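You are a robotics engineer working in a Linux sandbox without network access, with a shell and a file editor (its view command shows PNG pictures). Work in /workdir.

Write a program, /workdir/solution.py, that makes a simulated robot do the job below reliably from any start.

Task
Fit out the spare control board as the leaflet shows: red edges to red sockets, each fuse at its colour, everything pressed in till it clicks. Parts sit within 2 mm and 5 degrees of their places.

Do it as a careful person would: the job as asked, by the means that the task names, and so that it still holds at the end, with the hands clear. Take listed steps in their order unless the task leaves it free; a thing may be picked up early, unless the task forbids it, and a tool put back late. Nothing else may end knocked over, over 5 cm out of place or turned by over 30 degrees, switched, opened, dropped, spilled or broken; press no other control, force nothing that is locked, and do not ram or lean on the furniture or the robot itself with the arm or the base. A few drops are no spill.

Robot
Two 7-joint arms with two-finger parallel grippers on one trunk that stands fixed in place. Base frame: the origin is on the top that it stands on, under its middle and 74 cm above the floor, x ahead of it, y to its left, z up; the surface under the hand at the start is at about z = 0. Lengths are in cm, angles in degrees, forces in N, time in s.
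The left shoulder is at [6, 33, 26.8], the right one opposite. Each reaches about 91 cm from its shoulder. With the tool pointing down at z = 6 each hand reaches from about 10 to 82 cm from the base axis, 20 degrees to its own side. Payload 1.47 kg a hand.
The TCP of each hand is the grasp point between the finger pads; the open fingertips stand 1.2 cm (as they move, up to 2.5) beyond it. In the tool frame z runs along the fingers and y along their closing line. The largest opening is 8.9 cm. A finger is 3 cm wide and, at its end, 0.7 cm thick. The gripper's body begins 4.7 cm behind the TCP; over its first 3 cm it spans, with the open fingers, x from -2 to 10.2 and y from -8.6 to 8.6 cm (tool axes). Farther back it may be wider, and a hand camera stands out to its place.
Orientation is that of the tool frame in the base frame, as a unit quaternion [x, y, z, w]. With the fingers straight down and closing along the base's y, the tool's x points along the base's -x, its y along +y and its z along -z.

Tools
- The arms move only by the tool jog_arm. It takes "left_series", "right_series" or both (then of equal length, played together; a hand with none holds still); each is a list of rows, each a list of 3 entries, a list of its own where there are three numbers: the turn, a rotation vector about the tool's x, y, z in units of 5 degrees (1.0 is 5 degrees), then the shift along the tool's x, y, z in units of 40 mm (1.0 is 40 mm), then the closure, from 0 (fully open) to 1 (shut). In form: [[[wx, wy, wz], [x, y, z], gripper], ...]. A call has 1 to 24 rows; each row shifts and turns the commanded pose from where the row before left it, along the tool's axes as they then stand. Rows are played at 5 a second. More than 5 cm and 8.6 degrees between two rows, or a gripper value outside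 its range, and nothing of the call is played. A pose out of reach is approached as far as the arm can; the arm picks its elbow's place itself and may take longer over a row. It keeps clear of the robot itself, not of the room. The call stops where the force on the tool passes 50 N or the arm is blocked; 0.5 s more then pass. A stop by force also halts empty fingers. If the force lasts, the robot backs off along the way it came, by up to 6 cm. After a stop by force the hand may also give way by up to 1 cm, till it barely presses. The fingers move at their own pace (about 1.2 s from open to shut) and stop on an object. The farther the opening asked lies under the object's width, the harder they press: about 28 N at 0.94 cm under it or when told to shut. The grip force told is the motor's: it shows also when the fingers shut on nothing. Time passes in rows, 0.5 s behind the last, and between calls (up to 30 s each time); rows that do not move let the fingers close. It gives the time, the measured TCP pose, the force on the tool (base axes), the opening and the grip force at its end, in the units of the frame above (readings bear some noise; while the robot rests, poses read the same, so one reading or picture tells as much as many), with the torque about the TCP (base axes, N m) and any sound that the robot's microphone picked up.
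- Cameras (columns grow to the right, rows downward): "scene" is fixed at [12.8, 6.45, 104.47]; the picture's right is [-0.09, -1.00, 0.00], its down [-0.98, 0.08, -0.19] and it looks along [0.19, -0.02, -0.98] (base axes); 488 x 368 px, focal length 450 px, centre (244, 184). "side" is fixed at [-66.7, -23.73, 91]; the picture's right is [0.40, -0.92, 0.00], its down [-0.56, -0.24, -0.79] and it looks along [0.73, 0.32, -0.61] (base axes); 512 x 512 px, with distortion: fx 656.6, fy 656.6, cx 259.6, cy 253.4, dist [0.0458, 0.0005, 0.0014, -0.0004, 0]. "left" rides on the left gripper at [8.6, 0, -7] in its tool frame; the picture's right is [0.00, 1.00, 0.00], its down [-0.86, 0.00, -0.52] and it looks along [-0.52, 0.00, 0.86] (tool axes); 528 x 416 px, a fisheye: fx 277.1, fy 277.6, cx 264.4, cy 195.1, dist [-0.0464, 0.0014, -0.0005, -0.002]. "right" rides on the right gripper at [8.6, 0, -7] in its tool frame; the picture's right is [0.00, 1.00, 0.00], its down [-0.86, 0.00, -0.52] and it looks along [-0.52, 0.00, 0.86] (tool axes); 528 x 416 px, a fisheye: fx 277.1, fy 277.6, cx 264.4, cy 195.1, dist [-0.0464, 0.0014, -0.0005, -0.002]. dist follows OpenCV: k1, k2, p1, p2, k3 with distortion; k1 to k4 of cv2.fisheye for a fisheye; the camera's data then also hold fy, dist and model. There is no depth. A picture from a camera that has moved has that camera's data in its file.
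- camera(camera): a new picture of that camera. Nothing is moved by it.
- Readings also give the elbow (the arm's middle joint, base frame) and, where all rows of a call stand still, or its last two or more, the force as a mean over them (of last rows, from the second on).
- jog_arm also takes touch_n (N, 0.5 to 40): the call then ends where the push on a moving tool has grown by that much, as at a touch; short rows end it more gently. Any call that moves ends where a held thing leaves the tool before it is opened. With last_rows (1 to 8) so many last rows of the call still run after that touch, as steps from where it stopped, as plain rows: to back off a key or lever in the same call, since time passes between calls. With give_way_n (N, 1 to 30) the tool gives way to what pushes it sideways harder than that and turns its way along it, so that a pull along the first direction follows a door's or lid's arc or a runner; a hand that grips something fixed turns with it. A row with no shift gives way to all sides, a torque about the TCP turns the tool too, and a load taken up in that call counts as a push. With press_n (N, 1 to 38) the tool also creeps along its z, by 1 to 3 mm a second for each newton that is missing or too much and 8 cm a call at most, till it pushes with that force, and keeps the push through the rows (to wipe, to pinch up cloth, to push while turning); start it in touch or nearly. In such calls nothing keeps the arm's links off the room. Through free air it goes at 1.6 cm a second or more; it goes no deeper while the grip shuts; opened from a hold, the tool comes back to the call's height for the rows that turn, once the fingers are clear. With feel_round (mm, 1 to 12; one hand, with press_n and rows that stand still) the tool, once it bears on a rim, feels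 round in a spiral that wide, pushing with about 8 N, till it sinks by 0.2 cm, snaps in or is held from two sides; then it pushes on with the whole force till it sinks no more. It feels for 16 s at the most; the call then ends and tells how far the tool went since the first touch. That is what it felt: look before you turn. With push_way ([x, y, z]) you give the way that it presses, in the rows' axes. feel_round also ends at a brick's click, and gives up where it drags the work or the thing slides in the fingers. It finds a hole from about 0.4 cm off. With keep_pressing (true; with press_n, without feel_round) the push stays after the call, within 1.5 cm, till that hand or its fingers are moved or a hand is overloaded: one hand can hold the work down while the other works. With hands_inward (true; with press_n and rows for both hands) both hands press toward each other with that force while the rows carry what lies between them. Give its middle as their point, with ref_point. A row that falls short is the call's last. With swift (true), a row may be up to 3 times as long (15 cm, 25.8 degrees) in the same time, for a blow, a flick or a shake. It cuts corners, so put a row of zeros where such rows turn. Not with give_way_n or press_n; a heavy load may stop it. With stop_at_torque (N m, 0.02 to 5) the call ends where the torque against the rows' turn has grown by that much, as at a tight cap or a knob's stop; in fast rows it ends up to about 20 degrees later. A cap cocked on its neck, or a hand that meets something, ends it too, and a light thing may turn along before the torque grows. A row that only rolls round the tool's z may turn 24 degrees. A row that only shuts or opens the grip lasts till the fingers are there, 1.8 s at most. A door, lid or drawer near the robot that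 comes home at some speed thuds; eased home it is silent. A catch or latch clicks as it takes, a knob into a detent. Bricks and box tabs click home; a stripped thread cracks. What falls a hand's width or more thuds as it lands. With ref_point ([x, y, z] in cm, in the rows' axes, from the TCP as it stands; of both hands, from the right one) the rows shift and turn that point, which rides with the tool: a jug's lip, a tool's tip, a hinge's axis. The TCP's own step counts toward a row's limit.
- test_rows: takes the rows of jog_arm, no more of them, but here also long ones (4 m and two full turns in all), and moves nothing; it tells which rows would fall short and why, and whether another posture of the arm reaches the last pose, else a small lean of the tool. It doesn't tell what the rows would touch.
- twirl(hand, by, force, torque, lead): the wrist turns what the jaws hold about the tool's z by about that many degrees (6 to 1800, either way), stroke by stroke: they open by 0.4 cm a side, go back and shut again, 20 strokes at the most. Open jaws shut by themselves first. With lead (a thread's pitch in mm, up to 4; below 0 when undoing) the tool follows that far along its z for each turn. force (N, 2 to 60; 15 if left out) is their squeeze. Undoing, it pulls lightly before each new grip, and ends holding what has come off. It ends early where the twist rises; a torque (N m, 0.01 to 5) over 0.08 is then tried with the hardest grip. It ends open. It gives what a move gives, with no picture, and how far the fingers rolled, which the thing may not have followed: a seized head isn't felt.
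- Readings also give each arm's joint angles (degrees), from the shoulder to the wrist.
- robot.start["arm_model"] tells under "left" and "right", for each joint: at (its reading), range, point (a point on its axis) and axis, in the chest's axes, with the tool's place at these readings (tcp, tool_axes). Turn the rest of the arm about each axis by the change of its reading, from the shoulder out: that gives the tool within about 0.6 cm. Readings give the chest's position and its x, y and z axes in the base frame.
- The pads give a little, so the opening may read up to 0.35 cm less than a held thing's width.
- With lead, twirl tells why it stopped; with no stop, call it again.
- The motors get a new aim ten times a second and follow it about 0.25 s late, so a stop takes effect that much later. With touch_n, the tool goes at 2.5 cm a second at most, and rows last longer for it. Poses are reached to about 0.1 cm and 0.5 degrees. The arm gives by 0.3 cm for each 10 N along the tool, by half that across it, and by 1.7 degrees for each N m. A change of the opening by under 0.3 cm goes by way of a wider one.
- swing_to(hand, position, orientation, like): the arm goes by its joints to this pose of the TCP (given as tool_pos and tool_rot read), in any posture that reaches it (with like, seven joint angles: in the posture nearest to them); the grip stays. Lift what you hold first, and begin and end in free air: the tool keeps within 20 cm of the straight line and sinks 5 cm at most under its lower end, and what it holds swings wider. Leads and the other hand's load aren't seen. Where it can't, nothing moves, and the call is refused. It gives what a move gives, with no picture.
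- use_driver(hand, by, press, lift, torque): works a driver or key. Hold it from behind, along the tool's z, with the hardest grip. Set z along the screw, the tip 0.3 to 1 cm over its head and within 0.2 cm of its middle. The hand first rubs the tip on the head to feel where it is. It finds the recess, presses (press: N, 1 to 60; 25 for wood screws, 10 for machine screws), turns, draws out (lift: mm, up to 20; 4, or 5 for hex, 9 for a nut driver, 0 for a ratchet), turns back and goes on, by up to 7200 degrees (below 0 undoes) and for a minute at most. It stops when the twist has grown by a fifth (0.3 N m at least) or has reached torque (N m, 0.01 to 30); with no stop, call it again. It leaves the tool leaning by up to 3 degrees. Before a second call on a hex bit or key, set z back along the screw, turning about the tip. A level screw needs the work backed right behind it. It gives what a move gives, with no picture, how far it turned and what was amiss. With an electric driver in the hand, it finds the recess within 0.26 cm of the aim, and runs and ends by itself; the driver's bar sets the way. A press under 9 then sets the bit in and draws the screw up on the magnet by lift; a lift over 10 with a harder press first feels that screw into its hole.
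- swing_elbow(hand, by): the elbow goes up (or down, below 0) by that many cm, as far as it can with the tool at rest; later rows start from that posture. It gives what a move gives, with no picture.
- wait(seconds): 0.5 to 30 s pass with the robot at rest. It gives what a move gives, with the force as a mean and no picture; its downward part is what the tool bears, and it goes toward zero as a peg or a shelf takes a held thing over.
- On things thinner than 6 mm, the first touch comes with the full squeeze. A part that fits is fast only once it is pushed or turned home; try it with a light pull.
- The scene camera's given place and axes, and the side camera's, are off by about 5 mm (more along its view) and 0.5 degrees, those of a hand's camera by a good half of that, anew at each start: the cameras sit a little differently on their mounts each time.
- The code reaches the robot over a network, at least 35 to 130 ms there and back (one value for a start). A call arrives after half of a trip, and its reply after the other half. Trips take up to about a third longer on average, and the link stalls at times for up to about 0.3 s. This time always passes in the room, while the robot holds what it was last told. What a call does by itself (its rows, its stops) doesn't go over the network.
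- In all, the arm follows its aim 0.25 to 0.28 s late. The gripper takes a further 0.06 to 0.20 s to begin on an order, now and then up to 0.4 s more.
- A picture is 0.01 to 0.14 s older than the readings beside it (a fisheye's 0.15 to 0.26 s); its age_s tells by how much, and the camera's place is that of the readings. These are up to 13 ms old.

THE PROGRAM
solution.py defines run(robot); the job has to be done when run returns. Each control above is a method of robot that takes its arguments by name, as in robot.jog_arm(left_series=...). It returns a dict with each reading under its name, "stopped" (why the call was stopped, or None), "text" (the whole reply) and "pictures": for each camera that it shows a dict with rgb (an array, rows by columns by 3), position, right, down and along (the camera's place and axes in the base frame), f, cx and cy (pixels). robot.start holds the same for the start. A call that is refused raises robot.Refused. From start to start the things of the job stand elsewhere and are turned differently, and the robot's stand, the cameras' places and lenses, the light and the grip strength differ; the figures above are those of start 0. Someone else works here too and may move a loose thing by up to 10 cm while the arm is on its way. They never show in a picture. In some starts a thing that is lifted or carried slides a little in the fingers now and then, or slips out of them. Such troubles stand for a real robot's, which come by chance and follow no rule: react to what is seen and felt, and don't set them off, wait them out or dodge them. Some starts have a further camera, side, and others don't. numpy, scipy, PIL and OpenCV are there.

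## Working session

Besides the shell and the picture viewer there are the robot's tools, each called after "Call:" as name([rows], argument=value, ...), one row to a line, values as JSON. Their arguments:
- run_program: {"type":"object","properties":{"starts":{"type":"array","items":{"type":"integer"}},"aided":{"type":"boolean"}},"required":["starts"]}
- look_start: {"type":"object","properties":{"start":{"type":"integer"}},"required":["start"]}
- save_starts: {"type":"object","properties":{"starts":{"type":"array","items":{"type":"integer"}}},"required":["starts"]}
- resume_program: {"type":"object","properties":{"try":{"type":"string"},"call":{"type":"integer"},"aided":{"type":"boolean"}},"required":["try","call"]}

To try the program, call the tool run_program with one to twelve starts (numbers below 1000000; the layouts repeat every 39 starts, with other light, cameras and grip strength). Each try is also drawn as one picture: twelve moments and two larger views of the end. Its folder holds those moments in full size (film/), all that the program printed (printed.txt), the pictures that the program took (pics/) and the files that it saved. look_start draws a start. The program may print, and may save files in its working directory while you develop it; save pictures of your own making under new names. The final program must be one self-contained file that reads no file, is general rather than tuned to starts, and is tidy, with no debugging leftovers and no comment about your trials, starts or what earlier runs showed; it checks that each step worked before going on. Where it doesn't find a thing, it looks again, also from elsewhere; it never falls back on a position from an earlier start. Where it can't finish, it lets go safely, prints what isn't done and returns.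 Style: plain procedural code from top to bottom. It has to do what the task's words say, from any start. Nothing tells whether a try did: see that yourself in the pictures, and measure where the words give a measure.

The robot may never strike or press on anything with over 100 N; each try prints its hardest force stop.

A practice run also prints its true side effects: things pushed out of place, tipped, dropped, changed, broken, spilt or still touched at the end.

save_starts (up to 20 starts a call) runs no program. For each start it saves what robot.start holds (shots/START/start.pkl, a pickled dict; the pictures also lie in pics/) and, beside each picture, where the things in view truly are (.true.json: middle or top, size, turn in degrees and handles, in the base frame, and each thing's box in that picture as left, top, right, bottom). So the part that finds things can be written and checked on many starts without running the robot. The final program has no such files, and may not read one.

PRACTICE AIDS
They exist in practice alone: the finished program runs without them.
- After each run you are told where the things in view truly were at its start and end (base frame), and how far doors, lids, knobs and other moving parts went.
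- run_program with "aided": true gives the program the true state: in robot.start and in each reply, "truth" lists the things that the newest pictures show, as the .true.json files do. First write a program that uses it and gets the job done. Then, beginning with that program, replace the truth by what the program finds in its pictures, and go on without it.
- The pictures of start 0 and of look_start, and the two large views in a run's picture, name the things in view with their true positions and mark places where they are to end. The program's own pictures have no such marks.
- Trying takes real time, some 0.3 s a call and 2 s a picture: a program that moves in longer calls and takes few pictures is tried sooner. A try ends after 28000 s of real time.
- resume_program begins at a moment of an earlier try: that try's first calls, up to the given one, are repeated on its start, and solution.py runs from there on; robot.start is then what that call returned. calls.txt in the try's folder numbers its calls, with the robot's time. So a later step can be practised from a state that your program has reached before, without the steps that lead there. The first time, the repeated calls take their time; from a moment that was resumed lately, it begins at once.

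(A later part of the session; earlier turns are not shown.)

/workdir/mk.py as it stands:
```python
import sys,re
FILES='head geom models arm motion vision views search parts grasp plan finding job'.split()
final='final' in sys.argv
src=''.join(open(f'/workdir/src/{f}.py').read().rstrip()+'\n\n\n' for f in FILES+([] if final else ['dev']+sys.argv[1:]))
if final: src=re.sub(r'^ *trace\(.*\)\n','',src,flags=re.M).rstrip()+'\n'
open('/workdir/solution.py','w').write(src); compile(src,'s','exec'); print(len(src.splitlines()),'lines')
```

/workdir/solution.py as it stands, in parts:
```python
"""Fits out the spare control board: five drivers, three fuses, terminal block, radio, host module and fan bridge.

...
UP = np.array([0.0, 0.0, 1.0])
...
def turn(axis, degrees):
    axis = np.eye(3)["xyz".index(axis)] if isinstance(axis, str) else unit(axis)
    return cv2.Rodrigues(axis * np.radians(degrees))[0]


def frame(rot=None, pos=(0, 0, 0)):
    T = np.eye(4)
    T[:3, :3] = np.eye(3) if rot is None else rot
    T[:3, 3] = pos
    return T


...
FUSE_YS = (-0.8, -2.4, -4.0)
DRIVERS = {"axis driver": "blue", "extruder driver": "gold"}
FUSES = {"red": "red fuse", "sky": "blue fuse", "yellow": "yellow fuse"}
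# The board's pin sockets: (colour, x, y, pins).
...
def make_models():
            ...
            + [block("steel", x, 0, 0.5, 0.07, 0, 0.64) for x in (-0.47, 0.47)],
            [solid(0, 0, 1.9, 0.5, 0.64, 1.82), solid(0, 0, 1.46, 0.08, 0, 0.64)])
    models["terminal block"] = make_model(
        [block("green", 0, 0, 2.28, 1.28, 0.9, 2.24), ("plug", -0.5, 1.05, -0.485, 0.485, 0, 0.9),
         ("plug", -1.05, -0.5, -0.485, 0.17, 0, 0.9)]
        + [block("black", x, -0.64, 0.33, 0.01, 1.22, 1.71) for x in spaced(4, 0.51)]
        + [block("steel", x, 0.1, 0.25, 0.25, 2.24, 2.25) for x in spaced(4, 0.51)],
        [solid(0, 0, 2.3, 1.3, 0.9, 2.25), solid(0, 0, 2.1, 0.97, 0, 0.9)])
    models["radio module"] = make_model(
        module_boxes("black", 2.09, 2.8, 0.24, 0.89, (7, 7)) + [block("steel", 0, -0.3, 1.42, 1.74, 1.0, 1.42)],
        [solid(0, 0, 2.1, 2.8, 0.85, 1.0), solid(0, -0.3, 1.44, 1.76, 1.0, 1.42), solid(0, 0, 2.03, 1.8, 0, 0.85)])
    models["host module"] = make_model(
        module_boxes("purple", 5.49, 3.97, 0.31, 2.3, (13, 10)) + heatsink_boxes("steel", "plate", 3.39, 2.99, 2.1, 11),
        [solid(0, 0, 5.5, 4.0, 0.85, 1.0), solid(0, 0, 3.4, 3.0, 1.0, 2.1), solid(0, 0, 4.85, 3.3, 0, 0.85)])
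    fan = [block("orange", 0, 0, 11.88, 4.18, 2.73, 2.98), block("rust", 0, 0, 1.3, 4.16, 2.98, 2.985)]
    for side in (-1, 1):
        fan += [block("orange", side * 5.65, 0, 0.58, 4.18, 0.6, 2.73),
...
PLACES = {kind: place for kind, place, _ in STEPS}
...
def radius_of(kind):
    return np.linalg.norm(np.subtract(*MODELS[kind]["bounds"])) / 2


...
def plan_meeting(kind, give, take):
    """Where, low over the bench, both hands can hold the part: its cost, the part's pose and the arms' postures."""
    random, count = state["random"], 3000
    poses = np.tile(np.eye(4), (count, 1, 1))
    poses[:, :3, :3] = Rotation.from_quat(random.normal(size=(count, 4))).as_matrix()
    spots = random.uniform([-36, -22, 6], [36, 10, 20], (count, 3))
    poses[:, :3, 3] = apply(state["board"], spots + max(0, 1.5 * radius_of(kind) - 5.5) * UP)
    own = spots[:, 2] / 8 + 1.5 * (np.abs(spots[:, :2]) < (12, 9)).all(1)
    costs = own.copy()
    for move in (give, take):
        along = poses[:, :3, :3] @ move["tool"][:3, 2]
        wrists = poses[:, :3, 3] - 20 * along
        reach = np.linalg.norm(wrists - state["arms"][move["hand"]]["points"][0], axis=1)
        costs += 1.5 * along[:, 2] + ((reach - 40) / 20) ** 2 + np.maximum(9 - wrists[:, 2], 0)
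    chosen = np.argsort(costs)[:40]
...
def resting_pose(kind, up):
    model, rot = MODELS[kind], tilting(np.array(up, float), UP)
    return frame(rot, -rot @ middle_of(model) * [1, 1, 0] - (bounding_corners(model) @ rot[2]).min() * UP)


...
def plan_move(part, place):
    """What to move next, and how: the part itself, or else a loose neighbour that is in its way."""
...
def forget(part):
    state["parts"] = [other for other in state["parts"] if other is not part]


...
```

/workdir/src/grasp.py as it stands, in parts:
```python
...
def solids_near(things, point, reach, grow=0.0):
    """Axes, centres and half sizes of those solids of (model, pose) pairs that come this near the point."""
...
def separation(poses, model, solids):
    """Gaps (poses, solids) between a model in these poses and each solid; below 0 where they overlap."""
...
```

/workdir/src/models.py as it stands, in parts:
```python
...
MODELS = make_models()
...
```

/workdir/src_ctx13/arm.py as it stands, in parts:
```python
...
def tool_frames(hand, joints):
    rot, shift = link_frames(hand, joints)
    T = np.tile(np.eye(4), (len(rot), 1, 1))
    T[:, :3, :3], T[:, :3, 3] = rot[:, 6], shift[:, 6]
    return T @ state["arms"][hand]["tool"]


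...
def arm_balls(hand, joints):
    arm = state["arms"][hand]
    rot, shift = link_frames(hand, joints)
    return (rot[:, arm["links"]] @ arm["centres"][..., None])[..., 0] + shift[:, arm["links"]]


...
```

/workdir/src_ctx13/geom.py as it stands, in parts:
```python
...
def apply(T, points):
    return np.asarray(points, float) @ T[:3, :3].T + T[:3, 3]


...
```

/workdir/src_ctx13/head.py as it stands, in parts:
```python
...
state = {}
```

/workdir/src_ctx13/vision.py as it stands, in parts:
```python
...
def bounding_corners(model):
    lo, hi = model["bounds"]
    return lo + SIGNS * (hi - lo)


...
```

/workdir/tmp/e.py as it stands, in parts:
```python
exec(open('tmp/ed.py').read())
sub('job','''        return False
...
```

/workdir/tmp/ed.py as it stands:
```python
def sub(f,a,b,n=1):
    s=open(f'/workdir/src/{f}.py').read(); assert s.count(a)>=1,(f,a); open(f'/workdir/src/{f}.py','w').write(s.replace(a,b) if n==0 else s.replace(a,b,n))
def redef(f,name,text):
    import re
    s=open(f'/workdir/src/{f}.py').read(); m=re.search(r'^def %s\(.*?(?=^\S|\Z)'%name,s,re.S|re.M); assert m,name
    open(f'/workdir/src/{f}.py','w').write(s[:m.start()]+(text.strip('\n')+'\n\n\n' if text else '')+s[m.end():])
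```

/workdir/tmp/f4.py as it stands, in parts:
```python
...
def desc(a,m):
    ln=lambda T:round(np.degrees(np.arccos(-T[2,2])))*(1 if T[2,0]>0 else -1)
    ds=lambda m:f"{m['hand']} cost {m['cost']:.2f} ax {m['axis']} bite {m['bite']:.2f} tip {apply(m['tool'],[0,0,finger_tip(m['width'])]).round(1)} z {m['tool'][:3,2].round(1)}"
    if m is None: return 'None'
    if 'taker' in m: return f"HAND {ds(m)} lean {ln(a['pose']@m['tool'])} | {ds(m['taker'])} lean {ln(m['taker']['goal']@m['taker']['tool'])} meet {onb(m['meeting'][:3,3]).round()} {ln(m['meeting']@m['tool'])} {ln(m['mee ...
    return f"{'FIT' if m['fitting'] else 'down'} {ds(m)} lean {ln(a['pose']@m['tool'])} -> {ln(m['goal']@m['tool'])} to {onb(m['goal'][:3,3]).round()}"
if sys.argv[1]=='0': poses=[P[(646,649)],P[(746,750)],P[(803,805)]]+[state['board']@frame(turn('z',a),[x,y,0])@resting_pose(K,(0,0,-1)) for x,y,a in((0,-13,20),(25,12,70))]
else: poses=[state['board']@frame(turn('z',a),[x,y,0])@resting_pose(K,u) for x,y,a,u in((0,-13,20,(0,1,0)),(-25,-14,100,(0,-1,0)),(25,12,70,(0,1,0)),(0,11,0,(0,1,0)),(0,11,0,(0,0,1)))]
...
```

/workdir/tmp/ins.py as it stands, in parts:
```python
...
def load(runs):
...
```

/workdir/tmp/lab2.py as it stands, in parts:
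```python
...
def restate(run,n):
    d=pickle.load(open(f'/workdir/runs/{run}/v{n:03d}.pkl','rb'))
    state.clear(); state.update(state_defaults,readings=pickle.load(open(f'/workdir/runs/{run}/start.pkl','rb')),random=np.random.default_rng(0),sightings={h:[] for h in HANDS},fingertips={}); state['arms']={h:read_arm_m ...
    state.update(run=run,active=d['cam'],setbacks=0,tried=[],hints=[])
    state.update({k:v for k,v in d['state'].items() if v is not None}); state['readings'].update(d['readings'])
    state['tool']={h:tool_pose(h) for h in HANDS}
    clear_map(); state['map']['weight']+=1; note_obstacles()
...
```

```bash
cd /workdir && cat > tmp/f6.py <<'E'
exec(open('/workdir/tmp/lab2.py').read())
run='037_start3'; restate(run,27); part=state['held']['left']; M=MODELS['fan bridge']
H=[h for h in state['holders'] if h['kind']=='module holder'][0]
sol=solids_near([(MODELS[H['kind']],H['pose'])],H['pose'][:3,3],50)
f=open(f'/workdir/runs/{run}/swings.pkl','rb')
while True:
    try: r=pickle.load(f)
    except EOFError: break
    if 'q1' in r and 191<r['t0']<196:
        q=np.linspace(r['q0'],r['q1'],25); T=tool_frames('left',q)@part['in_hand']
        c=arm_balls('left',q); low=(c[...,2]-state['arms']['left']['radii'])
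        print(r['t0'],'fan-holder gap %.1f'%separation(T,M,sol).min(),'fan lowest %.1f'%min(apply(t,bounding_corners(M))[:,2].min() for t in T),'arm lowest %.1f'%low[:,state['arms']['left']['links']>=3].min(),(r['q1']-r['like']).round(),r['stopped'])
E
timeout 60 python tmp/f6.py; grep -l "MOVED.*holder" runs/03[0-3]*/log.txt runs/02[5-9]*/log.txt 2>/dev/null | xargs grep -H "MOVED.*holder" | cut -c6-130 | head -12; grep -n "^  pic 2[0-7]" runs/037_start3/log.txt | tr '\n' ' '
```

```text
191.7 fan-holder gap 13.7 fan lowest 4.6 arm lowest 10.8 [ 21.  -0. -20.   0.  -0.  -1.   0.] None
193.8 fan-holder gap 0.9 fan lowest 1.2 arm lowest 5.4 [ 1. -0. -1. -0.  0.  0. -0.] None
195.1 fan-holder gap -0.1 fan lowest 1.0 arm lowest 4.2 [ 1. -1. -1.  0.  0.  1.  0.] None
031_start5/log.txt:MOVED module holder ([17.2, 2.8, 0.7], -134.0) ([17.3, 2.7, 0.7], -134.0)
031_start5/log.txt:MOVED module holder ([17.3, 2.7, 0.7], -134.0) ([17.3, 2.7, 0.7], -133.0)
031_start5/log.txt:MOVED module holder ([17.3, 2.7, 0.7], -133.0) ([16.2, 3.1, 0.7], -135.0)
031_start5/log.txt:MOVED module holder ([16.2, 3.1, 0.7], -135.0) ([16.3, 3.0, 0.7], -135.0)
031_start5/log.txt:MOVED module holder ([16.3, 3.0, 0.7], -135.0) ([15.3, 3.3, 0.7], -140.0)
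031_start75/log.txt:MOVED module holder ([20.2, 1.9, 0.7], -134.0) ([20.3, 1.9, 0.7], -135.0)
032_start40/log.txt:MOVED module holder ([20.9, -0.4, 0.7], -135.0) ([20.9, -0.3, 0.7], -135.0)
032_start73/log.txt:MOVED module holder ([19.5, -5.6, 0.7], -159.0) ([20.0, -5.3, 0.7], -153.0)
033_start104/log.txt:MOVED module holder ([20.9, -0.4, 0.7], -135.0) ([20.9, -0.3, 0.7], -135.0)
033_start85/log.txt:MOVED module holder ([30.5, 0.3, 0.7], -88.0) ([30.6, 0.2, 0.7], -88.0)
033_start88/log.txt:MOVED module holder ([43.0, -6.5, 0.7], -81.0) ([42.9, -6.5, 0.7], -82.0)
028_start1/log.txt:MOVED module holder ([20.9, -0.4, 0.7], -135.0) ([20.9, -0.3, 0.7], -135.0)
78:  pic 20 left 89:  pic 21 left 98:  pic 22 left 101:  pic 23 left 104:  pic 24 left 111:  pic 25 left 114:  pic 26 left 124:  pic 27 left 
```

```bash
cd /workdir && python - <<'E'
exec(open('tmp/ed.py').read())
sub('plan','max(0, 1.5 * radius_of(kind) - 5.5) * UP','max(0, 3 * radius_of(kind) - 11) * UP')
sub('plan','''"""Where, low over the bench, both hands can hold the part: its cost, the part's pose and the arms' postures."""''','''"""Where, low over the bench, both hands can hold the part: its cost, the part's pose and the arms' postures.

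    A long part is passed higher up, as its free end swings low on the way there.
    """''')
E
(timeout 100 python tmp/f4.py 0 > tmp/o0 2>&1 & timeout 100 python tmp/f4.py 1 > tmp/o1 2>&1; wait; cat tmp/o0 tmp/o1 | sed 's/tip.*meet/meet/' | cut -c1-120)
cat > tmp/f7.py <<'E'
sys_argv=None; exec(open('/workdir/tmp/f4.py').read().split("if sys.argv[1]")[0])
state['parts']=[]
for K,u in (('axis driver',(0,0,-1)),('axis driver',(1,0,0)),('red fuse',(0,1,0)),('terminal block',(0,0,-1)),('host module',(0,0,-1)),('radio module',(0,0,-1))):
    p=dict(kind=K,pose=state['board']@frame(turn('z',40),[-12,-14,0])@resting_pose(K,u),seated=False); state['parts'].append(p); t=time.time()
    a,m=plan_move(p,PLACES[K]); print(K,u,re.sub('tip.*meet','meet',desc(a,m))[:100],'%.0fs'%(time.time()-t)); forget(p)
E
timeout 100 python tmp/f7.py; python mk.py final; cp solution.py tmp/solution_038.py; grep -c "trace\|open(\|pickle" solution.py
```

```text
[ 6. 17.  2.] [-0.  0. -1.] HAND right cost 4.00 ax 1 bite 0.84 meet [ -0. -14.  16.] -84 -96 room 10.7 6s
[-37. -17.   2.] [-0. -0. -1.] HAND left cost 4.76 ax 1 bite 0.67 meet [-14.   3.  16.] -99 -81 room 10.9 2s
[-21.  -8.   2.] [ 0. -0. -1.] HAND left cost 3.88 ax 1 bite 0.77 meet [  3. -12.  16.] 101 79 room 10.9 2s
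[  0. -13.   2.] [ 0. -0. -1.] HAND right cost 3.96 ax 1 bite 0.74 meet [14.  2. 16.] -98 -72 room 10.9 2s
[25. 12.  2.] [ 0.  0. -1.] HAND right cost 4.84 ax 1 bite 0.78 meet [ -5. -14.  16.] 110 -70 room 10.2 2s
[  0. -13.   2.] [-0.  1.  0.] down left cost 12.11 ax 2 bite 1.30 tip [ 0.8 -0.5  3.4] z [ 0. -1.  0.] lean 1 -> 1 to [
[-25. -14.   2.] [-0. -1.  0.] HAND left cost 6.08 ax 2 bite 1.24 meet [15. -9. 15.] 83 48 room 2.7 2s
[25. 12.  2.] [-0.  1. -0.] HAND right cost 6.14 ax 2 bite 0.21 meet [20. -4. 16.] -88 25 room 1.5 2s
[-0. 11.  2.] [-0.  1.  0.] HAND left cost 6.50 ax 2 bite 0.38 meet [-1. 10. 16.] 63 -31 room 2.5 2s
[ 0. 11.  2.] [-0. -0.  1.] FIT left cost 0.63 ax 1 bite 0.96 tip [0.1 0.  2.1] z [ 0.1  0.  -1. ] lean -5 -> -5 to [-2.
axis driver (0, 0, -1) HAND left cost 3.83 ax 0 bite 0.48 meet [-14.  -9.  12.] 98 -77 room 12.2 1s
axis driver (1, 0, 0) HAND left cost 3.71 ax 1 bite 0.54 meet [12. -3.  9.] -53 47 room 3.3 1s
red fuse (0, 1, 0) HAND left cost 4.32 ax 0 bite 0.33 meet [ -5. -10.   8.] -56 38 room 3.4 1s
terminal block (0, 0, -1) HAND left cost 5.33 ax 0 bite 0.38 meet [-6.  9. 18.] 65 -102 room 12.5 1s
host module (0, 0, -1) HAND right cost 4.41 ax 1 bite 0.36 meet [ -1. -13.  15.] -74 -102 room 14.1 1s
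radio module (0, 0, -1) down left cost 14.26 ax 1 bite 0.31 tip [0. 0. 0.] z [-0.8  0.   0.5] lean 58 -> -32 to [-21. -19.   2s
2731 lines
0
```

Call:
run_program(starts=[1012,1013,1014,1015,1016,1017,1018,1019,1020,1021,1022,1023])

```text
start 1012: the program ran to its end; ended at 1007 s after 559 calls; force stops 0; side effects: none; picture: runs/038_start1012/film.png
truly, at the start (base frame, cm): axis driver middle [28.7, 31.5, 0.7], turned 122.0 degrees; axis driver middle [46.1, 49.3, 1.1], turned 162.0 degrees; axis driver middle [45.0, 15.7, 1.1], turned -119.0 degrees; axis driver middle [45.0, 4.6, 1.1], turned -102.0 degrees; extruder driver middle [42.2, 9.6, 0.7], turned -169.0 degrees; blade fuse middle [40.8, 3.8, 0.3], turned -105.0 degrees; blade fuse middle [45.8, -8.3, 0.3], turned -60.0 degrees; blade fuse middle [29.2, -1.6, 0.9], turned 136.0 degrees; host module middle [18.7, 21.4, 1.0], turned 125.0 degrees; radio module middle [24.7, 12.5, 1.0], turned -110.0 degrees; terminal block middle [23.4, -2.8, 1.1], turned 171.0 degrees; fan bridge middle [46.1, 34.9, 2.0], turned 85.0 degrees; leaflet middle [62.8, 15.7, 13.3], turned -91.0 degrees; driver holder middle [25.9, 41.1, 0.7], turned -68.0 degrees; module holder middle [34.9, -5.0, 0.7], turned -78.0 degrees
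truly, at the end (base frame, cm): axis driver middle [35.0, 21.8, 2.9], turned -90.0 degrees; axis driver middle [35.0, 19.7, 2.9], turned -90.0 degrees; axis driver middle [35.0, 15.5, 2.9], turned -90.0 degrees; axis driver middle [35.0, 17.6, 2.9], turned -90.0 degrees; extruder driver middle [35.0, 13.4, 2.9], turned -90.0 degrees; blade fuse middle [31.7, 10.0, 2.6], turned -90.0 degrees; blade fuse middle [30.1, 9.8, 2.6], turned -90.0 degrees; blade fuse middle [28.5, 9.9, 2.6], turned 90.0 degrees; host module middle [29.9, 20.0, 2.8], turned -90.0 degrees; radio module middle [29.9, 14.4, 2.5], turned -89.0 degrees; terminal block middle [35.2, 9.8, 2.7], turned -90.0 degrees; fan bridge middle [35.0, 17.6, 3.7], turned 90.0 degrees; guide wheel middle [33.5, -50.0, 0.5], turned -90.0 degrees; round spacer middle [39.5, -62.0, 0.5], turned -90.0 degrees; guide wheel middle [33.5, -62.0, 0.5], turned -90.0 degrees; slotted rail middle [46.0, -67.0, 1.0], turned -90.0 degrees
All parts are fitted.

start 1013: the program ran to its end; ended at 911 s after 509 calls; force stops 0; side effects: none; picture: runs/038_start1013/film.png
truly, at the start (base frame, cm): axis driver middle [52.1, 34.7, 1.1], turned 169.0 degrees; axis driver middle [22.8, 26.8, 1.1], turned -25.0 degrees; axis driver middle [19.2, 10.6, 1.1], turned 0.0 degrees; axis driver middle [30.6, 50.5, 0.7], turned 126.0 degrees; extruder driver middle [20.9, 15.7, 1.1], turned 130.0 degrees; blade fuse middle [46.8, -14.5, 0.3], turned 39.0 degrees; blade fuse middle [50.6, -19.1, 0.3], turned -90.0 degrees; blade fuse middle [40.3, -9.8, 0.3], turned -96.0 degrees; host module middle [23.1, -13.2, 1.1], turned 144.0 degrees; radio module middle [17.0, 4.8, 0.7], turned 53.0 degrees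; terminal block middle [46.1, -7.4, 1.1], turned -4.0 degrees; fan bridge middle [44.7, 2.8, 2.0], turned -102.0 degrees; leaflet middle [61.2, 10.3, 13.3], turned -92.0 degrees; module holder middle [31.5, -8.7, 0.7], turned -88.0 degrees; driver holder middle [30.3, 40.4, 0.7], turned -83.0 degrees
truly, at the end (base frame, cm): axis driver middle [35.0, 15.5, 2.9], turned -90.0 degrees; axis driver middle [35.0, 17.6, 2.9], turned -90.0 degrees; axis driver middle [35.0, 21.8, 2.9], turned -90.0 degrees; axis driver middle [35.0, 19.7, 2.9], turned -90.0 degrees; extruder driver middle [35.0, 13.4, 2.9], turned -90.0 degrees; blade fuse middle [31.7, 9.8, 2.6], turned 90.0 degrees; blade fuse middle [30.1, 9.8, 2.6], turned -90.0 degrees; blade fuse middle [28.5, 9.9, 2.6], turned 90.0 degrees; host module middle [30.0, 20.0, 2.8], turned -90.0 degrees; radio module middle [30.0, 14.4, 2.5], turned -90.0 degrees; terminal block middle [35.2, 9.8, 2.7], turned -90.0 degrees; fan bridge middle [35.0, 17.6, 3.7], turned -90.0 degrees; guide wheel middle [33.5, -50.0, 0.5], turned -90.0 degrees; round spacer middle [39.5, -62.0, 0.5], turned -90.0 degrees; guide wheel middle [33.5, -62.0, 0.5], turned -90.0 degrees; slotted rail middle [46.0, -67.0, 1.0], turned -90.0 degrees
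All parts are fitted.

start 1014: the program ran to its end; ended at 948 s after 540 calls; force stops 0; side effects: none; picture: runs/038_start1014/film.png
truly, at the start (base frame, cm): axis driver middle [43.5, 8.3, 1.1], turned -58.0 degrees; axis driver middle [45.8, 23.6, 1.7], turned 96.0 degrees; axis driver middle [39.4, 32.9, 1.1], turned -125.0 degrees; axis driver middle [22.0, 18.4, 1.1], turned 117.0 degrees; extruder driver middle [56.2, 22.2, 1.1], turned -82.0 degrees; blade fuse middle [23.9, -17.9, 0.3], turned -15.0 degrees; blade fuse middle [20.1, -19.7, 0.3], turned -130.0 degrees; blade fuse middle [21.9, -5.1, 0.7], turned 121.0 degrees; host module middle [37.6, -0.4, 1.0], turned 65.0 degrees; radio module middle [19.8, 25.8, 0.7], turned 1.0 degrees; terminal block middle [29.8, -5.8, 1.1], turned -139.0 degrees; fan bridge middle [30.7, 37.0, 2.0], turned -116.0 degrees; leaflet middle [56.1, -5.2, 13.3], turned -135.0 degrees; driver holder middle [51.3, 30.1, 0.7], turned -135.0 degrees; module holder middle [20.0, 0.9, 0.7], turned -142.0 degrees
truly, at the end (base frame, cm): axis driver middle [35.7, 14.5, 2.9], turned -135.0 degrees; axis driver middle [38.7, 17.5, 2.9], turned -136.0 degrees; axis driver middle [37.2, 16.0, 2.9], turned -135.0 degrees; axis driver middle [40.2, 19.0, 2.9], turned -135.0 degrees; extruder driver middle [34.2, 13.0, 2.9], turned -135.0 degrees; blade fuse middle [29.5, 12.9, 2.6], turned 45.0 degrees; blade fuse middle [28.3, 14.1, 2.6], turned 45.0 degrees; blade fuse middle [27.2, 15.2, 2.6], turned -135.0 degrees; host module middle [35.3, 21.3, 2.9], turned -135.0 degrees; radio module middle [31.4, 17.3, 2.5], turned -135.0 degrees; terminal block middle [31.8, 10.3, 2.7], turned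 -135.0 degrees; fan bridge middle [37.2, 16.0, 3.7], turned -135.0 degrees; leaflet middle [56.1, -5.2, 13.3], turned -135.0 degrees; module holder middle [20.0, 0.9, 0.7], turned -142.0 degrees
All parts are fitted.

start 1015: the program ran to its end; ended at 1057 s after 584 calls; force stops 0; side effects: none; picture: runs/038_start1015/film.png
truly, at the start (base frame, cm): axis driver middle [64.6, 31.7, 1.1], turned -46.0 degrees; axis driver middle [47.6, 25.4, 1.7], turned -48.0 degrees; axis driver middle [55.3, 43.6, 1.1], turned -27.0 degrees; axis driver middle [25.2, 27.2, 1.1], turned -15.0 degrees; extruder driver middle [48.9, 39.3, 1.1], turned -62.0 degrees; blade fuse middle [15.7, -7.9, 0.7], turned 11.0 degrees; blade fuse middle [8.1, 5.4, 0.3], turned 19.0 degrees; blade fuse middle [13.0, 11.5, 0.3], turned 7.0 degrees; host module middle [23.0, 17.4, 1.1], turned 25.0 degrees; radio module middle [23.9, -14.6, 0.7], turned -4.0 degrees; terminal block middle [10.8, 20.3, 1.1], turned 134.0 degrees; fan bridge middle [34.5, 29.0, 2.0], turned 50.0 degrees; leaflet middle [54.8, -1.9, 13.3], turned -142.0 degrees; driver holder middle [54.1, 25.8, 0.7], turned -132.0 degrees; module holder middle [20.9, -0.4, 0.7], turned -135.0 degrees
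truly, at the end (base frame, cm): axis driver middle [37.2, 16.0, 2.9], turned -135.0 degrees; axis driver middle [35.7, 14.5, 2.9], turned -135.0 degrees; axis driver middle [38.7, 17.5, 2.9], turned -135.0 degrees; axis driver middle [40.2, 19.0, 2.9], turned -135.0 degrees; extruder driver middle [34.2, 13.0, 2.9], turned -135.0 degrees; blade fuse middle [29.5, 12.9, 2.6], turned -135.0 degrees; blade fuse middle [28.3, 14.0, 2.6], turned -136.0 degrees; blade fuse middle [27.2, 15.1, 2.6], turned -135.0 degrees; host module middle [35.2, 21.3, 2.9], turned -135.0 degrees; radio module middle [31.3, 17.3, 2.5], turned -135.0 degrees; terminal block middle [31.8, 10.3, 2.7], turned -135.0 degrees; fan bridge middle [37.2, 16.0, 3.7], turned 45.0 degrees; leaflet middle [54.8, -1.9, 13.3], turned -142.0 degrees; module holder middle [20.9, -0.4, 0.7], turned -135.0 degrees
All parts are fitted.

start 1016: the program ran to its end; ended at 930 s after 533 calls; force stops 0; side effects: none; picture: runs/038_start1016/film.png
truly, at the start (base frame, cm): axis driver middle [54.4, 18.3, 1.1], turned 34.0 degrees; axis driver middle [35.3, 32.7, 1.1], turned -123.0 degrees; axis driver middle [57.3, 34.2, 0.7], turned 15.0 degrees; axis driver middle [40.0, 5.5, 1.1], turned 170.0 degrees; extruder driver middle [29.6, 27.4, 1.1], turned -131.0 degrees; blade fuse middle [23.8, -7.6, 0.3], turned -105.0 degrees; blade fuse middle [17.3, -13.9, 0.3], turned -43.0 degrees; blade fuse middle [22.8, -11.7, 0.3], turned 75.0 degrees; host module middle [30.2, -5.2, 1.0], turned 83.0 degrees; radio module middle [10.4, 7.3, 0.7], turned -155.0 degrees; terminal block middle [27.0, -16.9, 1.1], turned -149.0 degrees; fan bridge middle [17.3, 17.3, 2.0], turned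 157.0 degrees; leaflet middle [53.3, -3.6, 13.3], turned -135.0 degrees; driver holder middle [47.7, 26.5, 0.7], turned -135.0 degrees; module holder middle [17.3, -3.9, 0.7], turned -135.0 degrees
truly, at the end (base frame, cm): axis driver middle [35.1, 13.9, 2.9], turned -135.0 degrees; axis driver middle [33.7, 12.4, 2.9], turned -135.0 degrees; axis driver middle [32.2, 11.0, 2.9], turned -136.0 degrees; axis driver middle [36.6, 15.4, 2.9], turned -135.0 degrees; extruder driver middle [30.7, 9.5, 2.9], turned -135.0 degrees; blade fuse middle [25.9, 9.4, 2.6], turned -135.0 degrees; blade fuse middle [24.8, 10.5, 2.6], turned 44.0 degrees; blade fuse middle [23.7, 11.7, 2.6], turned 45.0 degrees; host module middle [31.7, 17.8, 2.8], turned -135.0 degrees; radio module middle [27.8, 13.8, 2.5], turned -135.0 degrees; terminal block middle [28.3, 6.8, 2.7], turned -135.0 degrees; fan bridge middle [33.7, 12.4, 3.7], turned 45.0 degrees; leaflet middle [53.3, -3.6, 13.3], turned -135.0 degrees; module holder middle [17.3, -3.9, 0.7], turned -135.0 degrees
All parts are fitted.

start 1017: the program ran to its end; ended at 1057 s after 565 calls; force stops 0; side effects: none; picture: runs/038_start1017/film.png
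truly, at the start (base frame, cm): axis driver middle [25.8, 38.5, 0.7], turned -2.0 degrees; axis driver middle [21.9, 25.9, 1.1], turned 170.0 degrees; axis driver middle [31.9, 51.4, 1.1], turned -57.0 degrees; axis driver middle [17.0, 18.2, 1.1], turned 156.0 degrees; extruder driver middle [37.5, 38.4, 1.7], turned -112.0 degrees; blade fuse middle [49.8, -16.7, 0.3], turned -157.0 degrees; blade fuse middle [27.1, -10.7, 0.5], turned -95.0 degrees; blade fuse middle [29.1, -6.0, 1.2], turned -161.0 degrees; host module middle [44.3, 0.2, 1.0], turned -69.0 degrees; radio module middle [42.0, 9.5, 0.7], turned -124.0 degrees; terminal block middle [22.3, -3.7, 1.1], turned -58.0 degrees; fan bridge middle [43.9, 32.6, 2.0], turned -93.0 degrees; driver holder middle [33.3, 38.8, 0.7], turned -90.0 degrees; module holder middle [33.0, -5.4, 0.7], turned -90.0 degrees; leaflet middle [61.2, 17.3, 13.3], turned -90.0 degrees
truly, at the end (base frame, cm): axis driver middle [35.0, 17.6, 2.9], turned -90.0 degrees; axis driver middle [35.0, 19.7, 2.9], turned -90.0 degrees; axis driver middle [35.0, 15.5, 2.9], turned -90.0 degrees; axis driver middle [35.0, 21.8, 2.9], turned -90.0 degrees; extruder driver middle [35.0, 13.4, 2.9], turned -89.0 degrees; blade fuse middle [31.7, 9.8, 2.6], turned -90.0 degrees; blade fuse middle [30.1, 9.9, 2.6], turned 90.0 degrees; blade fuse middle [28.5, 9.9, 2.6], turned -90.0 degrees; host module middle [29.9, 20.0, 2.9], turned -89.0 degrees; radio module middle [30.0, 14.4, 2.5], turned -90.0 degrees; terminal block middle [35.2, 9.8, 2.7], turned -90.0 degrees; fan bridge middle [35.0, 17.6, 3.7], turned 90.0 degrees; guide wheel middle [33.5, -50.0, 0.5], turned -90.0 degrees; round spacer middle [39.5, -62.0, 0.5], turned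 -90.0 degrees; guide wheel middle [33.5, -62.0, 0.5], turned -90.0 degrees; slotted rail middle [46.0, -67.0, 1.0], turned -90.0 degrees
All parts are fitted.

start 1018: the simulator could not run this start; take another

start 1019: the program ran to its end; ended at 1028 s after 574 calls; force stops 1, the hardest at 55 N; side effects: none; picture: runs/038_start1019/film.png
truly, at the start (base frame, cm): axis driver middle [54.8, 20.0, 1.1], turned -21.0 degrees; axis driver middle [50.7, 51.0, 1.1], turned 1.0 degrees; axis driver middle [34.9, -2.0, 1.1], turned -104.0 degrees; axis driver middle [45.6, 11.6, 1.1], turned -99.0 degrees; extruder driver middle [32.4, 31.3, 1.1], turned 162.0 degrees; blade fuse middle [18.8, 5.5, 0.9], turned -57.0 degrees; blade fuse middle [8.8, 3.4, 0.5], turned -179.0 degrees; blade fuse middle [25.5, -10.0, 0.3], turned 60.0 degrees; host module middle [23.3, -1.6, 1.3], turned -165.0 degrees; radio module middle [14.2, -6.0, 1.3], turned 133.0 degrees; terminal block middle [26.5, 19.9, 1.1], turned 121.0 degrees; fan bridge middle [19.9, 26.9, 2.0], turned -40.0 degrees; leaflet middle [51.8, -9.2, 13.3], turned -136.0 degrees; driver holder middle [51.3, 30.1, 0.7], turned -135.0 degrees; module holder middle [17.2, 2.8, 0.7], turned -134.0 degrees
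truly, at the end (base frame, cm): axis driver middle [37.2, 16.0, 2.9], turned -134.0 degrees; axis driver middle [38.7, 17.5, 2.9], turned -135.0 degrees; axis driver middle [40.2, 19.0, 2.9], turned -134.0 degrees; axis driver middle [35.7, 14.5, 2.9], turned -135.0 degrees; extruder driver middle [34.2, 13.0, 2.9], turned -135.0 degrees; blade fuse middle [29.5, 12.9, 2.6], turned 45.0 degrees; blade fuse middle [28.3, 14.0, 2.6], turned 46.0 degrees; blade fuse middle [27.2, 15.2, 2.6], turned 46.0 degrees; host module middle [35.3, 21.2, 2.9], turned -135.0 degrees; radio module middle [31.3, 17.3, 2.5], turned -135.0 degrees; terminal block middle [31.8, 10.3, 2.7], turned -135.0 degrees; fan bridge middle [37.2, 16.0, 3.7], turned 45.0 degrees; leaflet middle [51.8, -9.2, 13.3], turned -136.0 degrees
All parts are fitted.

start 1020: the program ran to its end; ended at 977 s after 545 calls; force stops 0; side effects: none; picture: runs/038_start1020/film.png
truly, at the start (base frame, cm): axis driver middle [42.3, 11.0, 1.1], turned 178.0 degrees; axis driver middle [63.0, 27.5, 1.1], turned 38.0 degrees; axis driver middle [38.4, 25.5, 1.7], turned 58.0 degrees; axis driver middle [28.1, -6.2, 1.1], turned 108.0 degrees; extruder driver middle [32.4, 27.4, 1.1], turned -65.0 degrees; blade fuse middle [20.9, 2.2, 0.9], turned 65.0 degrees; blade fuse middle [30.0, -2.1, 0.3], turned 5.0 degrees; blade fuse middle [5.4, 20.1, 0.3], turned -91.0 degrees; host module middle [24.4, 9.0, 1.6], turned -124.0 degrees; radio module middle [18.0, 25.5, 0.7], turned 175.0 degrees; terminal block middle [28.8, -13.2, 1.1], turned 34.0 degrees; fan bridge middle [48.6, 13.1, 2.0], turned 144.0 degrees; leaflet middle [56.1, -5.2, 13.3], turned -135.0 degrees;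 driver holder middle [51.3, 30.1, 0.7], turned -135.0 degrees; module holder middle [20.1, 1.0, 0.7], turned -129.0 degrees
truly, at the end (base frame, cm): axis driver middle [38.7, 17.5, 2.9], turned -135.0 degrees; axis driver middle [35.7, 14.5, 2.9], turned -135.0 degrees; axis driver middle [40.2, 19.0, 2.9], turned -135.0 degrees; axis driver middle [37.2, 16.0, 2.9], turned -135.0 degrees; extruder driver middle [34.2, 13.0, 2.9], turned -135.0 degrees; blade fuse middle [29.5, 12.9, 2.6], turned -135.0 degrees; blade fuse middle [28.3, 14.0, 2.6], turned -135.0 degrees; blade fuse middle [27.2, 15.2, 2.6], turned -135.0 degrees; host module middle [35.3, 21.3, 2.9], turned -134.0 degrees; radio module middle [31.3, 17.3, 2.5], turned -135.0 degrees; terminal block middle [31.8, 10.3, 2.7], turned -135.0 degrees; fan bridge middle [37.2, 16.0, 3.7], turned 45.0 degrees; leaflet middle [56.1, -5.2, 13.3], turned -135.0 degrees; module holder middle [20.1, 1.0, 0.7], turned -129.0 degrees
All parts are fitted.

start 1021: the program ran to its end; ended at 835 s after 468 calls; force stops 0; side effects: none; picture: runs/038_start1021/film.png
truly, at the start (base frame, cm): axis driver middle [19.4, 17.3, 1.1], turned -78.0 degrees; axis driver middle [29.9, 33.9, 1.7], turned -40.0 degrees; axis driver middle [26.9, 54.5, 1.1], turned 126.0 degrees; axis driver middle [23.2, 42.6, 1.7], turned -45.0 degrees; extruder driver middle [18.8, 42.8, 1.1], turned -53.0 degrees; blade fuse middle [45.7, -7.3, 0.3], turned 49.0 degrees; blade fuse middle [27.1, -12.1, 0.3], turned 26.0 degrees; blade fuse middle [36.7, 7.9, 0.5], turned 129.0 degrees; host module middle [13.8, -4.5, 1.0], turned 45.0 degrees; radio module middle [25.3, 3.1, 1.3], turned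 -78.0 degrees; terminal block middle [14.9, 3.3, 1.1], turned 15.0 degrees; fan bridge middle [40.0, 37.9, 2.0], turned 108.0 degrees; module holder middle [30.5, 0.3, 0.7], turned -88.0 degrees; leaflet middle [56.8, 23.9, 13.3], turned -90.0 degrees; driver holder middle [28.4, 42.3, 0.7], turned -88.0 degrees
truly, at the end (base frame, cm): axis driver middle [30.0, 20.5, 2.9], turned -91.0 degrees; axis driver middle [30.0, 22.6, 2.9], turned -90.0 degrees; axis driver middle [30.0, 26.8, 2.9], turned -90.0 degrees; axis driver middle [30.0, 24.7, 2.9], turned -91.0 degrees; extruder driver middle [30.0, 18.4, 2.9], turned -90.0 degrees; blade fuse middle [26.7, 14.8, 2.6], turned -90.0 degrees; blade fuse middle [25.1, 15.0, 2.6], turned 90.0 degrees; blade fuse middle [23.5, 15.0, 2.6], turned 90.0 degrees; host module middle [24.9, 25.0, 2.9], turned -90.0 degrees; radio module middle [24.9, 19.4, 2.5], turned -90.0 degrees; terminal block middle [30.2, 14.8, 2.7], turned -90.0 degrees; fan bridge middle [30.0, 22.6, 3.7], turned -90.0 degrees; guide wheel middle [28.5, -45.0, 0.5], turned -90.0 degrees; slotted rail middle [41.0, -62.0, 1.0], turned -90.0 degrees; guide wheel middle [28.5, -57.0, 0.5], turned -90.0 degrees; leaflet middle [55.9, -69.0, 13.3], turned -90.0 degrees
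All parts are fitted.

start 1022: the program ran to its end; ended at 1092 s after 587 calls; force stops 0; side effects: none; picture: runs/038_start1022/film.png
truly, at the start (base frame, cm): axis driver middle [29.9, 38.0, 1.7], turned 15.0 degrees; axis driver middle [48.4, 35.5, 1.1], turned -143.0 degrees; axis driver middle [49.6, 3.7, 1.1], turned 103.0 degrees; axis driver middle [21.8, 23.5, 1.1], turned 139.0 degrees; extruder driver middle [36.3, 49.8, 1.1], turned 162.0 degrees; blade fuse middle [43.8, -6.4, 0.3], turned -128.0 degrees; blade fuse middle [55.4, -8.3, 0.3], turned -113.0 degrees; blade fuse middle [36.5, -7.6, 0.9], turned -71.0 degrees; host module middle [19.0, 9.0, 1.0], turned 132.0 degrees; radio module middle [44.0, 3.7, 0.7], turned 92.0 degrees; terminal block middle [24.7, 1.9, 1.1], turned 57.0 degrees; fan bridge middle [45.9, 16.4, 2.0], turned -118.0 degrees; module holder middle [35.1, -5.4, 0.7], turned -91.0 degrees; driver holder middle [35.0, 37.5, 0.7], turned -90.0 degrees; leaflet middle [63.4, 16.0, 13.3], turned -90.0 degrees
truly, at the end (base frame, cm): axis driver middle [35.0, 17.6, 2.9], turned -90.0 degrees; axis driver middle [35.0, 15.5, 2.9], turned -90.0 degrees; axis driver middle [35.0, 19.7, 2.9], turned -90.0 degrees; axis driver middle [35.0, 21.8, 2.9], turned -90.0 degrees; extruder driver middle [35.0, 13.4, 2.9], turned -90.0 degrees; blade fuse middle [31.7, 9.9, 2.6], turned -90.0 degrees; blade fuse middle [30.1, 9.8, 2.6], turned 90.0 degrees; blade fuse middle [28.5, 9.8, 2.6], turned -90.0 degrees; host module middle [29.9, 20.0, 2.9], turned -91.0 degrees; radio module middle [30.0, 14.4, 2.5], turned -90.0 degrees; terminal block middle [35.2, 9.8, 2.7], turned -90.0 degrees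; fan bridge middle [35.0, 17.6, 3.7], turned 90.0 degrees; guide wheel middle [33.5, -50.0, 0.5], turned -90.0 degrees; round spacer middle [39.5, -62.0, 0.5], turned -90.0 degrees; guide wheel middle [33.5, -62.0, 0.5], turned -90.0 degrees; slotted rail middle [46.0, -67.0, 1.0], turned -90.0 degrees
All parts are fitted.

start 1023: the program ran to its end; ended at 968 s after 529 calls; force stops 0; side effects: none; picture: runs/038_start1023/film.png
truly, at the start (base frame, cm): axis driver middle [41.1, 36.7, 1.1], turned -30.0 degrees; axis driver middle [23.0, 12.6, 0.7], turned -17.0 degrees; axis driver middle [44.9, 41.3, 1.1], turned -89.0 degrees; axis driver middle [28.6, 53.3, 0.7], turned -100.0 degrees; extruder driver middle [49.4, 6.7, 1.1], turned -154.0 degrees; blade fuse middle [41.5, -15.9, 0.9], turned -170.0 degrees; blade fuse middle [37.1, -9.4, 0.9], turned 179.0 degrees; blade fuse middle [40.3, -2.5, 0.9], turned -76.0 degrees; host module middle [15.0, 7.8, 1.0], turned -10.0 degrees; radio module middle [39.5, 5.0, 0.7], turned -162.0 degrees; terminal block middle [47.8, -4.8, 1.1], turned 47.0 degrees; fan bridge middle [45.7, 21.1, 2.0], turned -133.0 degrees; leaflet middle [63.4, 16.0, 13.3], turned -90.0 degrees; module holder middle [35.8, -9.2, 0.7], turned -86.0 degrees; driver holder middle [29.9, 42.1, 0.7], turned -70.0 degrees
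truly, at the end (base frame, cm): axis driver middle [35.0, 17.6, 2.9], turned -90.0 degrees; axis driver middle [35.0, 21.8, 2.9], turned -90.0 degrees; axis driver middle [35.0, 19.7, 2.9], turned -90.0 degrees; axis driver middle [35.0, 15.5, 2.9], turned -90.0 degrees; extruder driver middle [35.0, 13.4, 2.9], turned -90.0 degrees; blade fuse middle [31.7, 9.9, 2.6], turned 90.0 degrees; blade fuse middle [30.1, 9.8, 2.6], turned -90.0 degrees; blade fuse middle [28.5, 9.8, 2.6], turned 90.0 degrees; host module middle [29.9, 20.0, 2.8], turned -90.0 degrees; radio module middle [30.0, 14.4, 2.5], turned -90.0 degrees; terminal block middle [35.2, 9.8, 2.7], turned -91.0 degrees; fan bridge middle [35.0, 17.6, 3.7], turned 90.0 degrees; guide wheel middle [33.5, -50.0, 0.5], turned -90.0 degrees; round spacer middle [39.5, -62.0, 0.5], turned -90.0 degrees; guide wheel middle [33.5, -62.0, 0.5], turned -90.0 degrees; slotted rail middle [46.0, -67.0, 1.0], turned -90.0 degrees
All parts are fitted.
```

```bash
cd /workdir; cmp solution.py runs/038_start1012/solution.py && echo same; wc -l solution.py; python -c "import ast;ast.parse(open('solution.py').read());print('ok')"; grep -nE "open\(|pickle|imwrite|\.save\(|truth" solution.py | head; ls runs | tail -15; ls runs/038_start1019; cat runs/038_start1019/printed.txt | tail -20; grep -niE "stop|force" runs/038_start1019/calls.txt | head -20
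```

```text
same
2731 solution.py
ok
037_start21
037_start3
037_start30
037_start7
038_start1012
038_start1013
038_start1014
038_start1015
038_start1016
038_start1017
038_start1019
038_start1020
038_start1021
038_start1022
038_start1023
calls.txt
film
film.png
pics
printed.txt
solution.py
All parts are fitted.
```

View /workdir/runs/038_start1019/film.png

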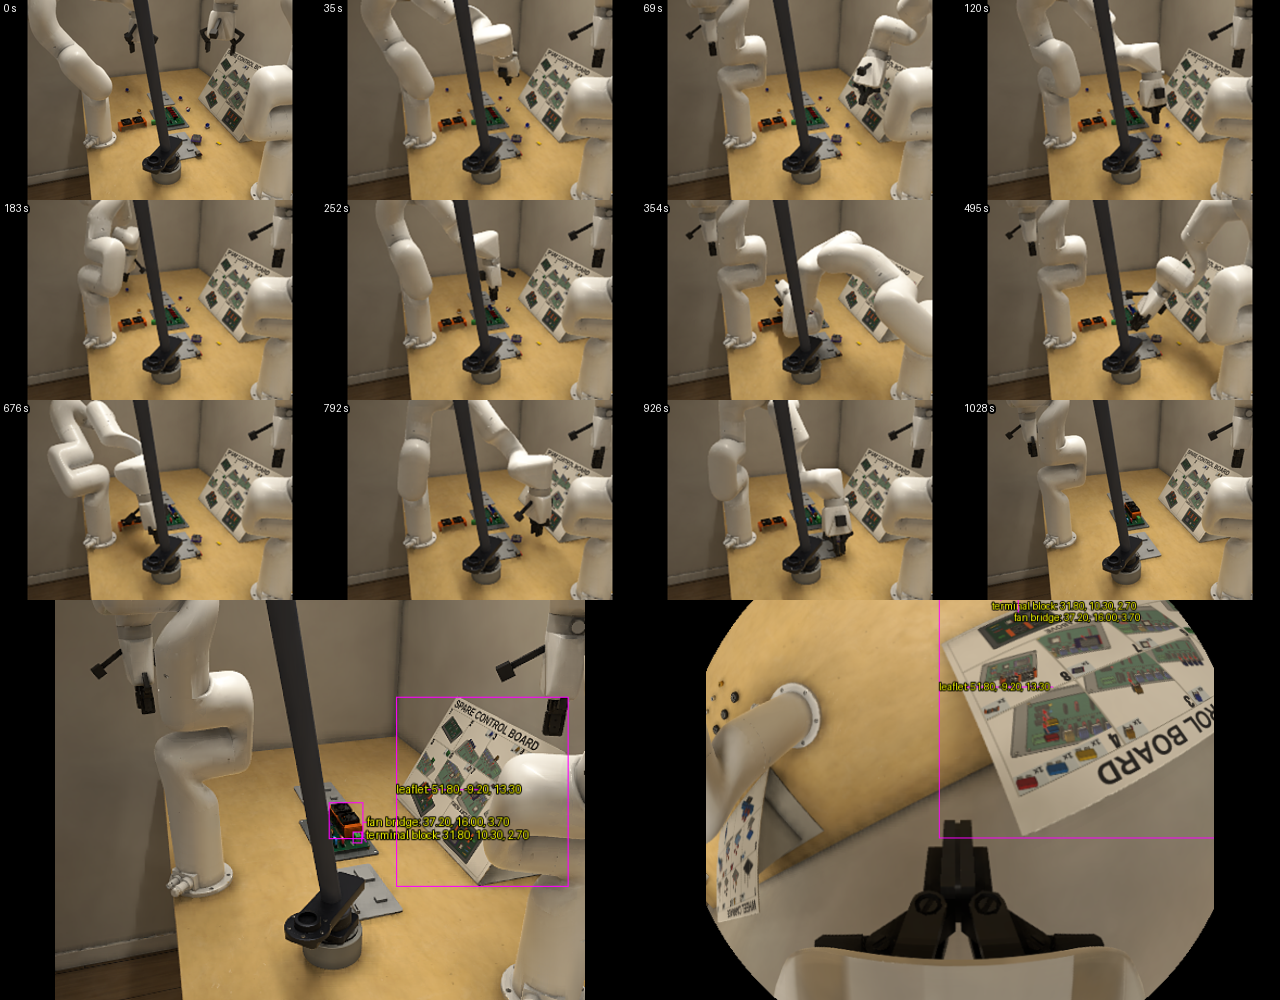

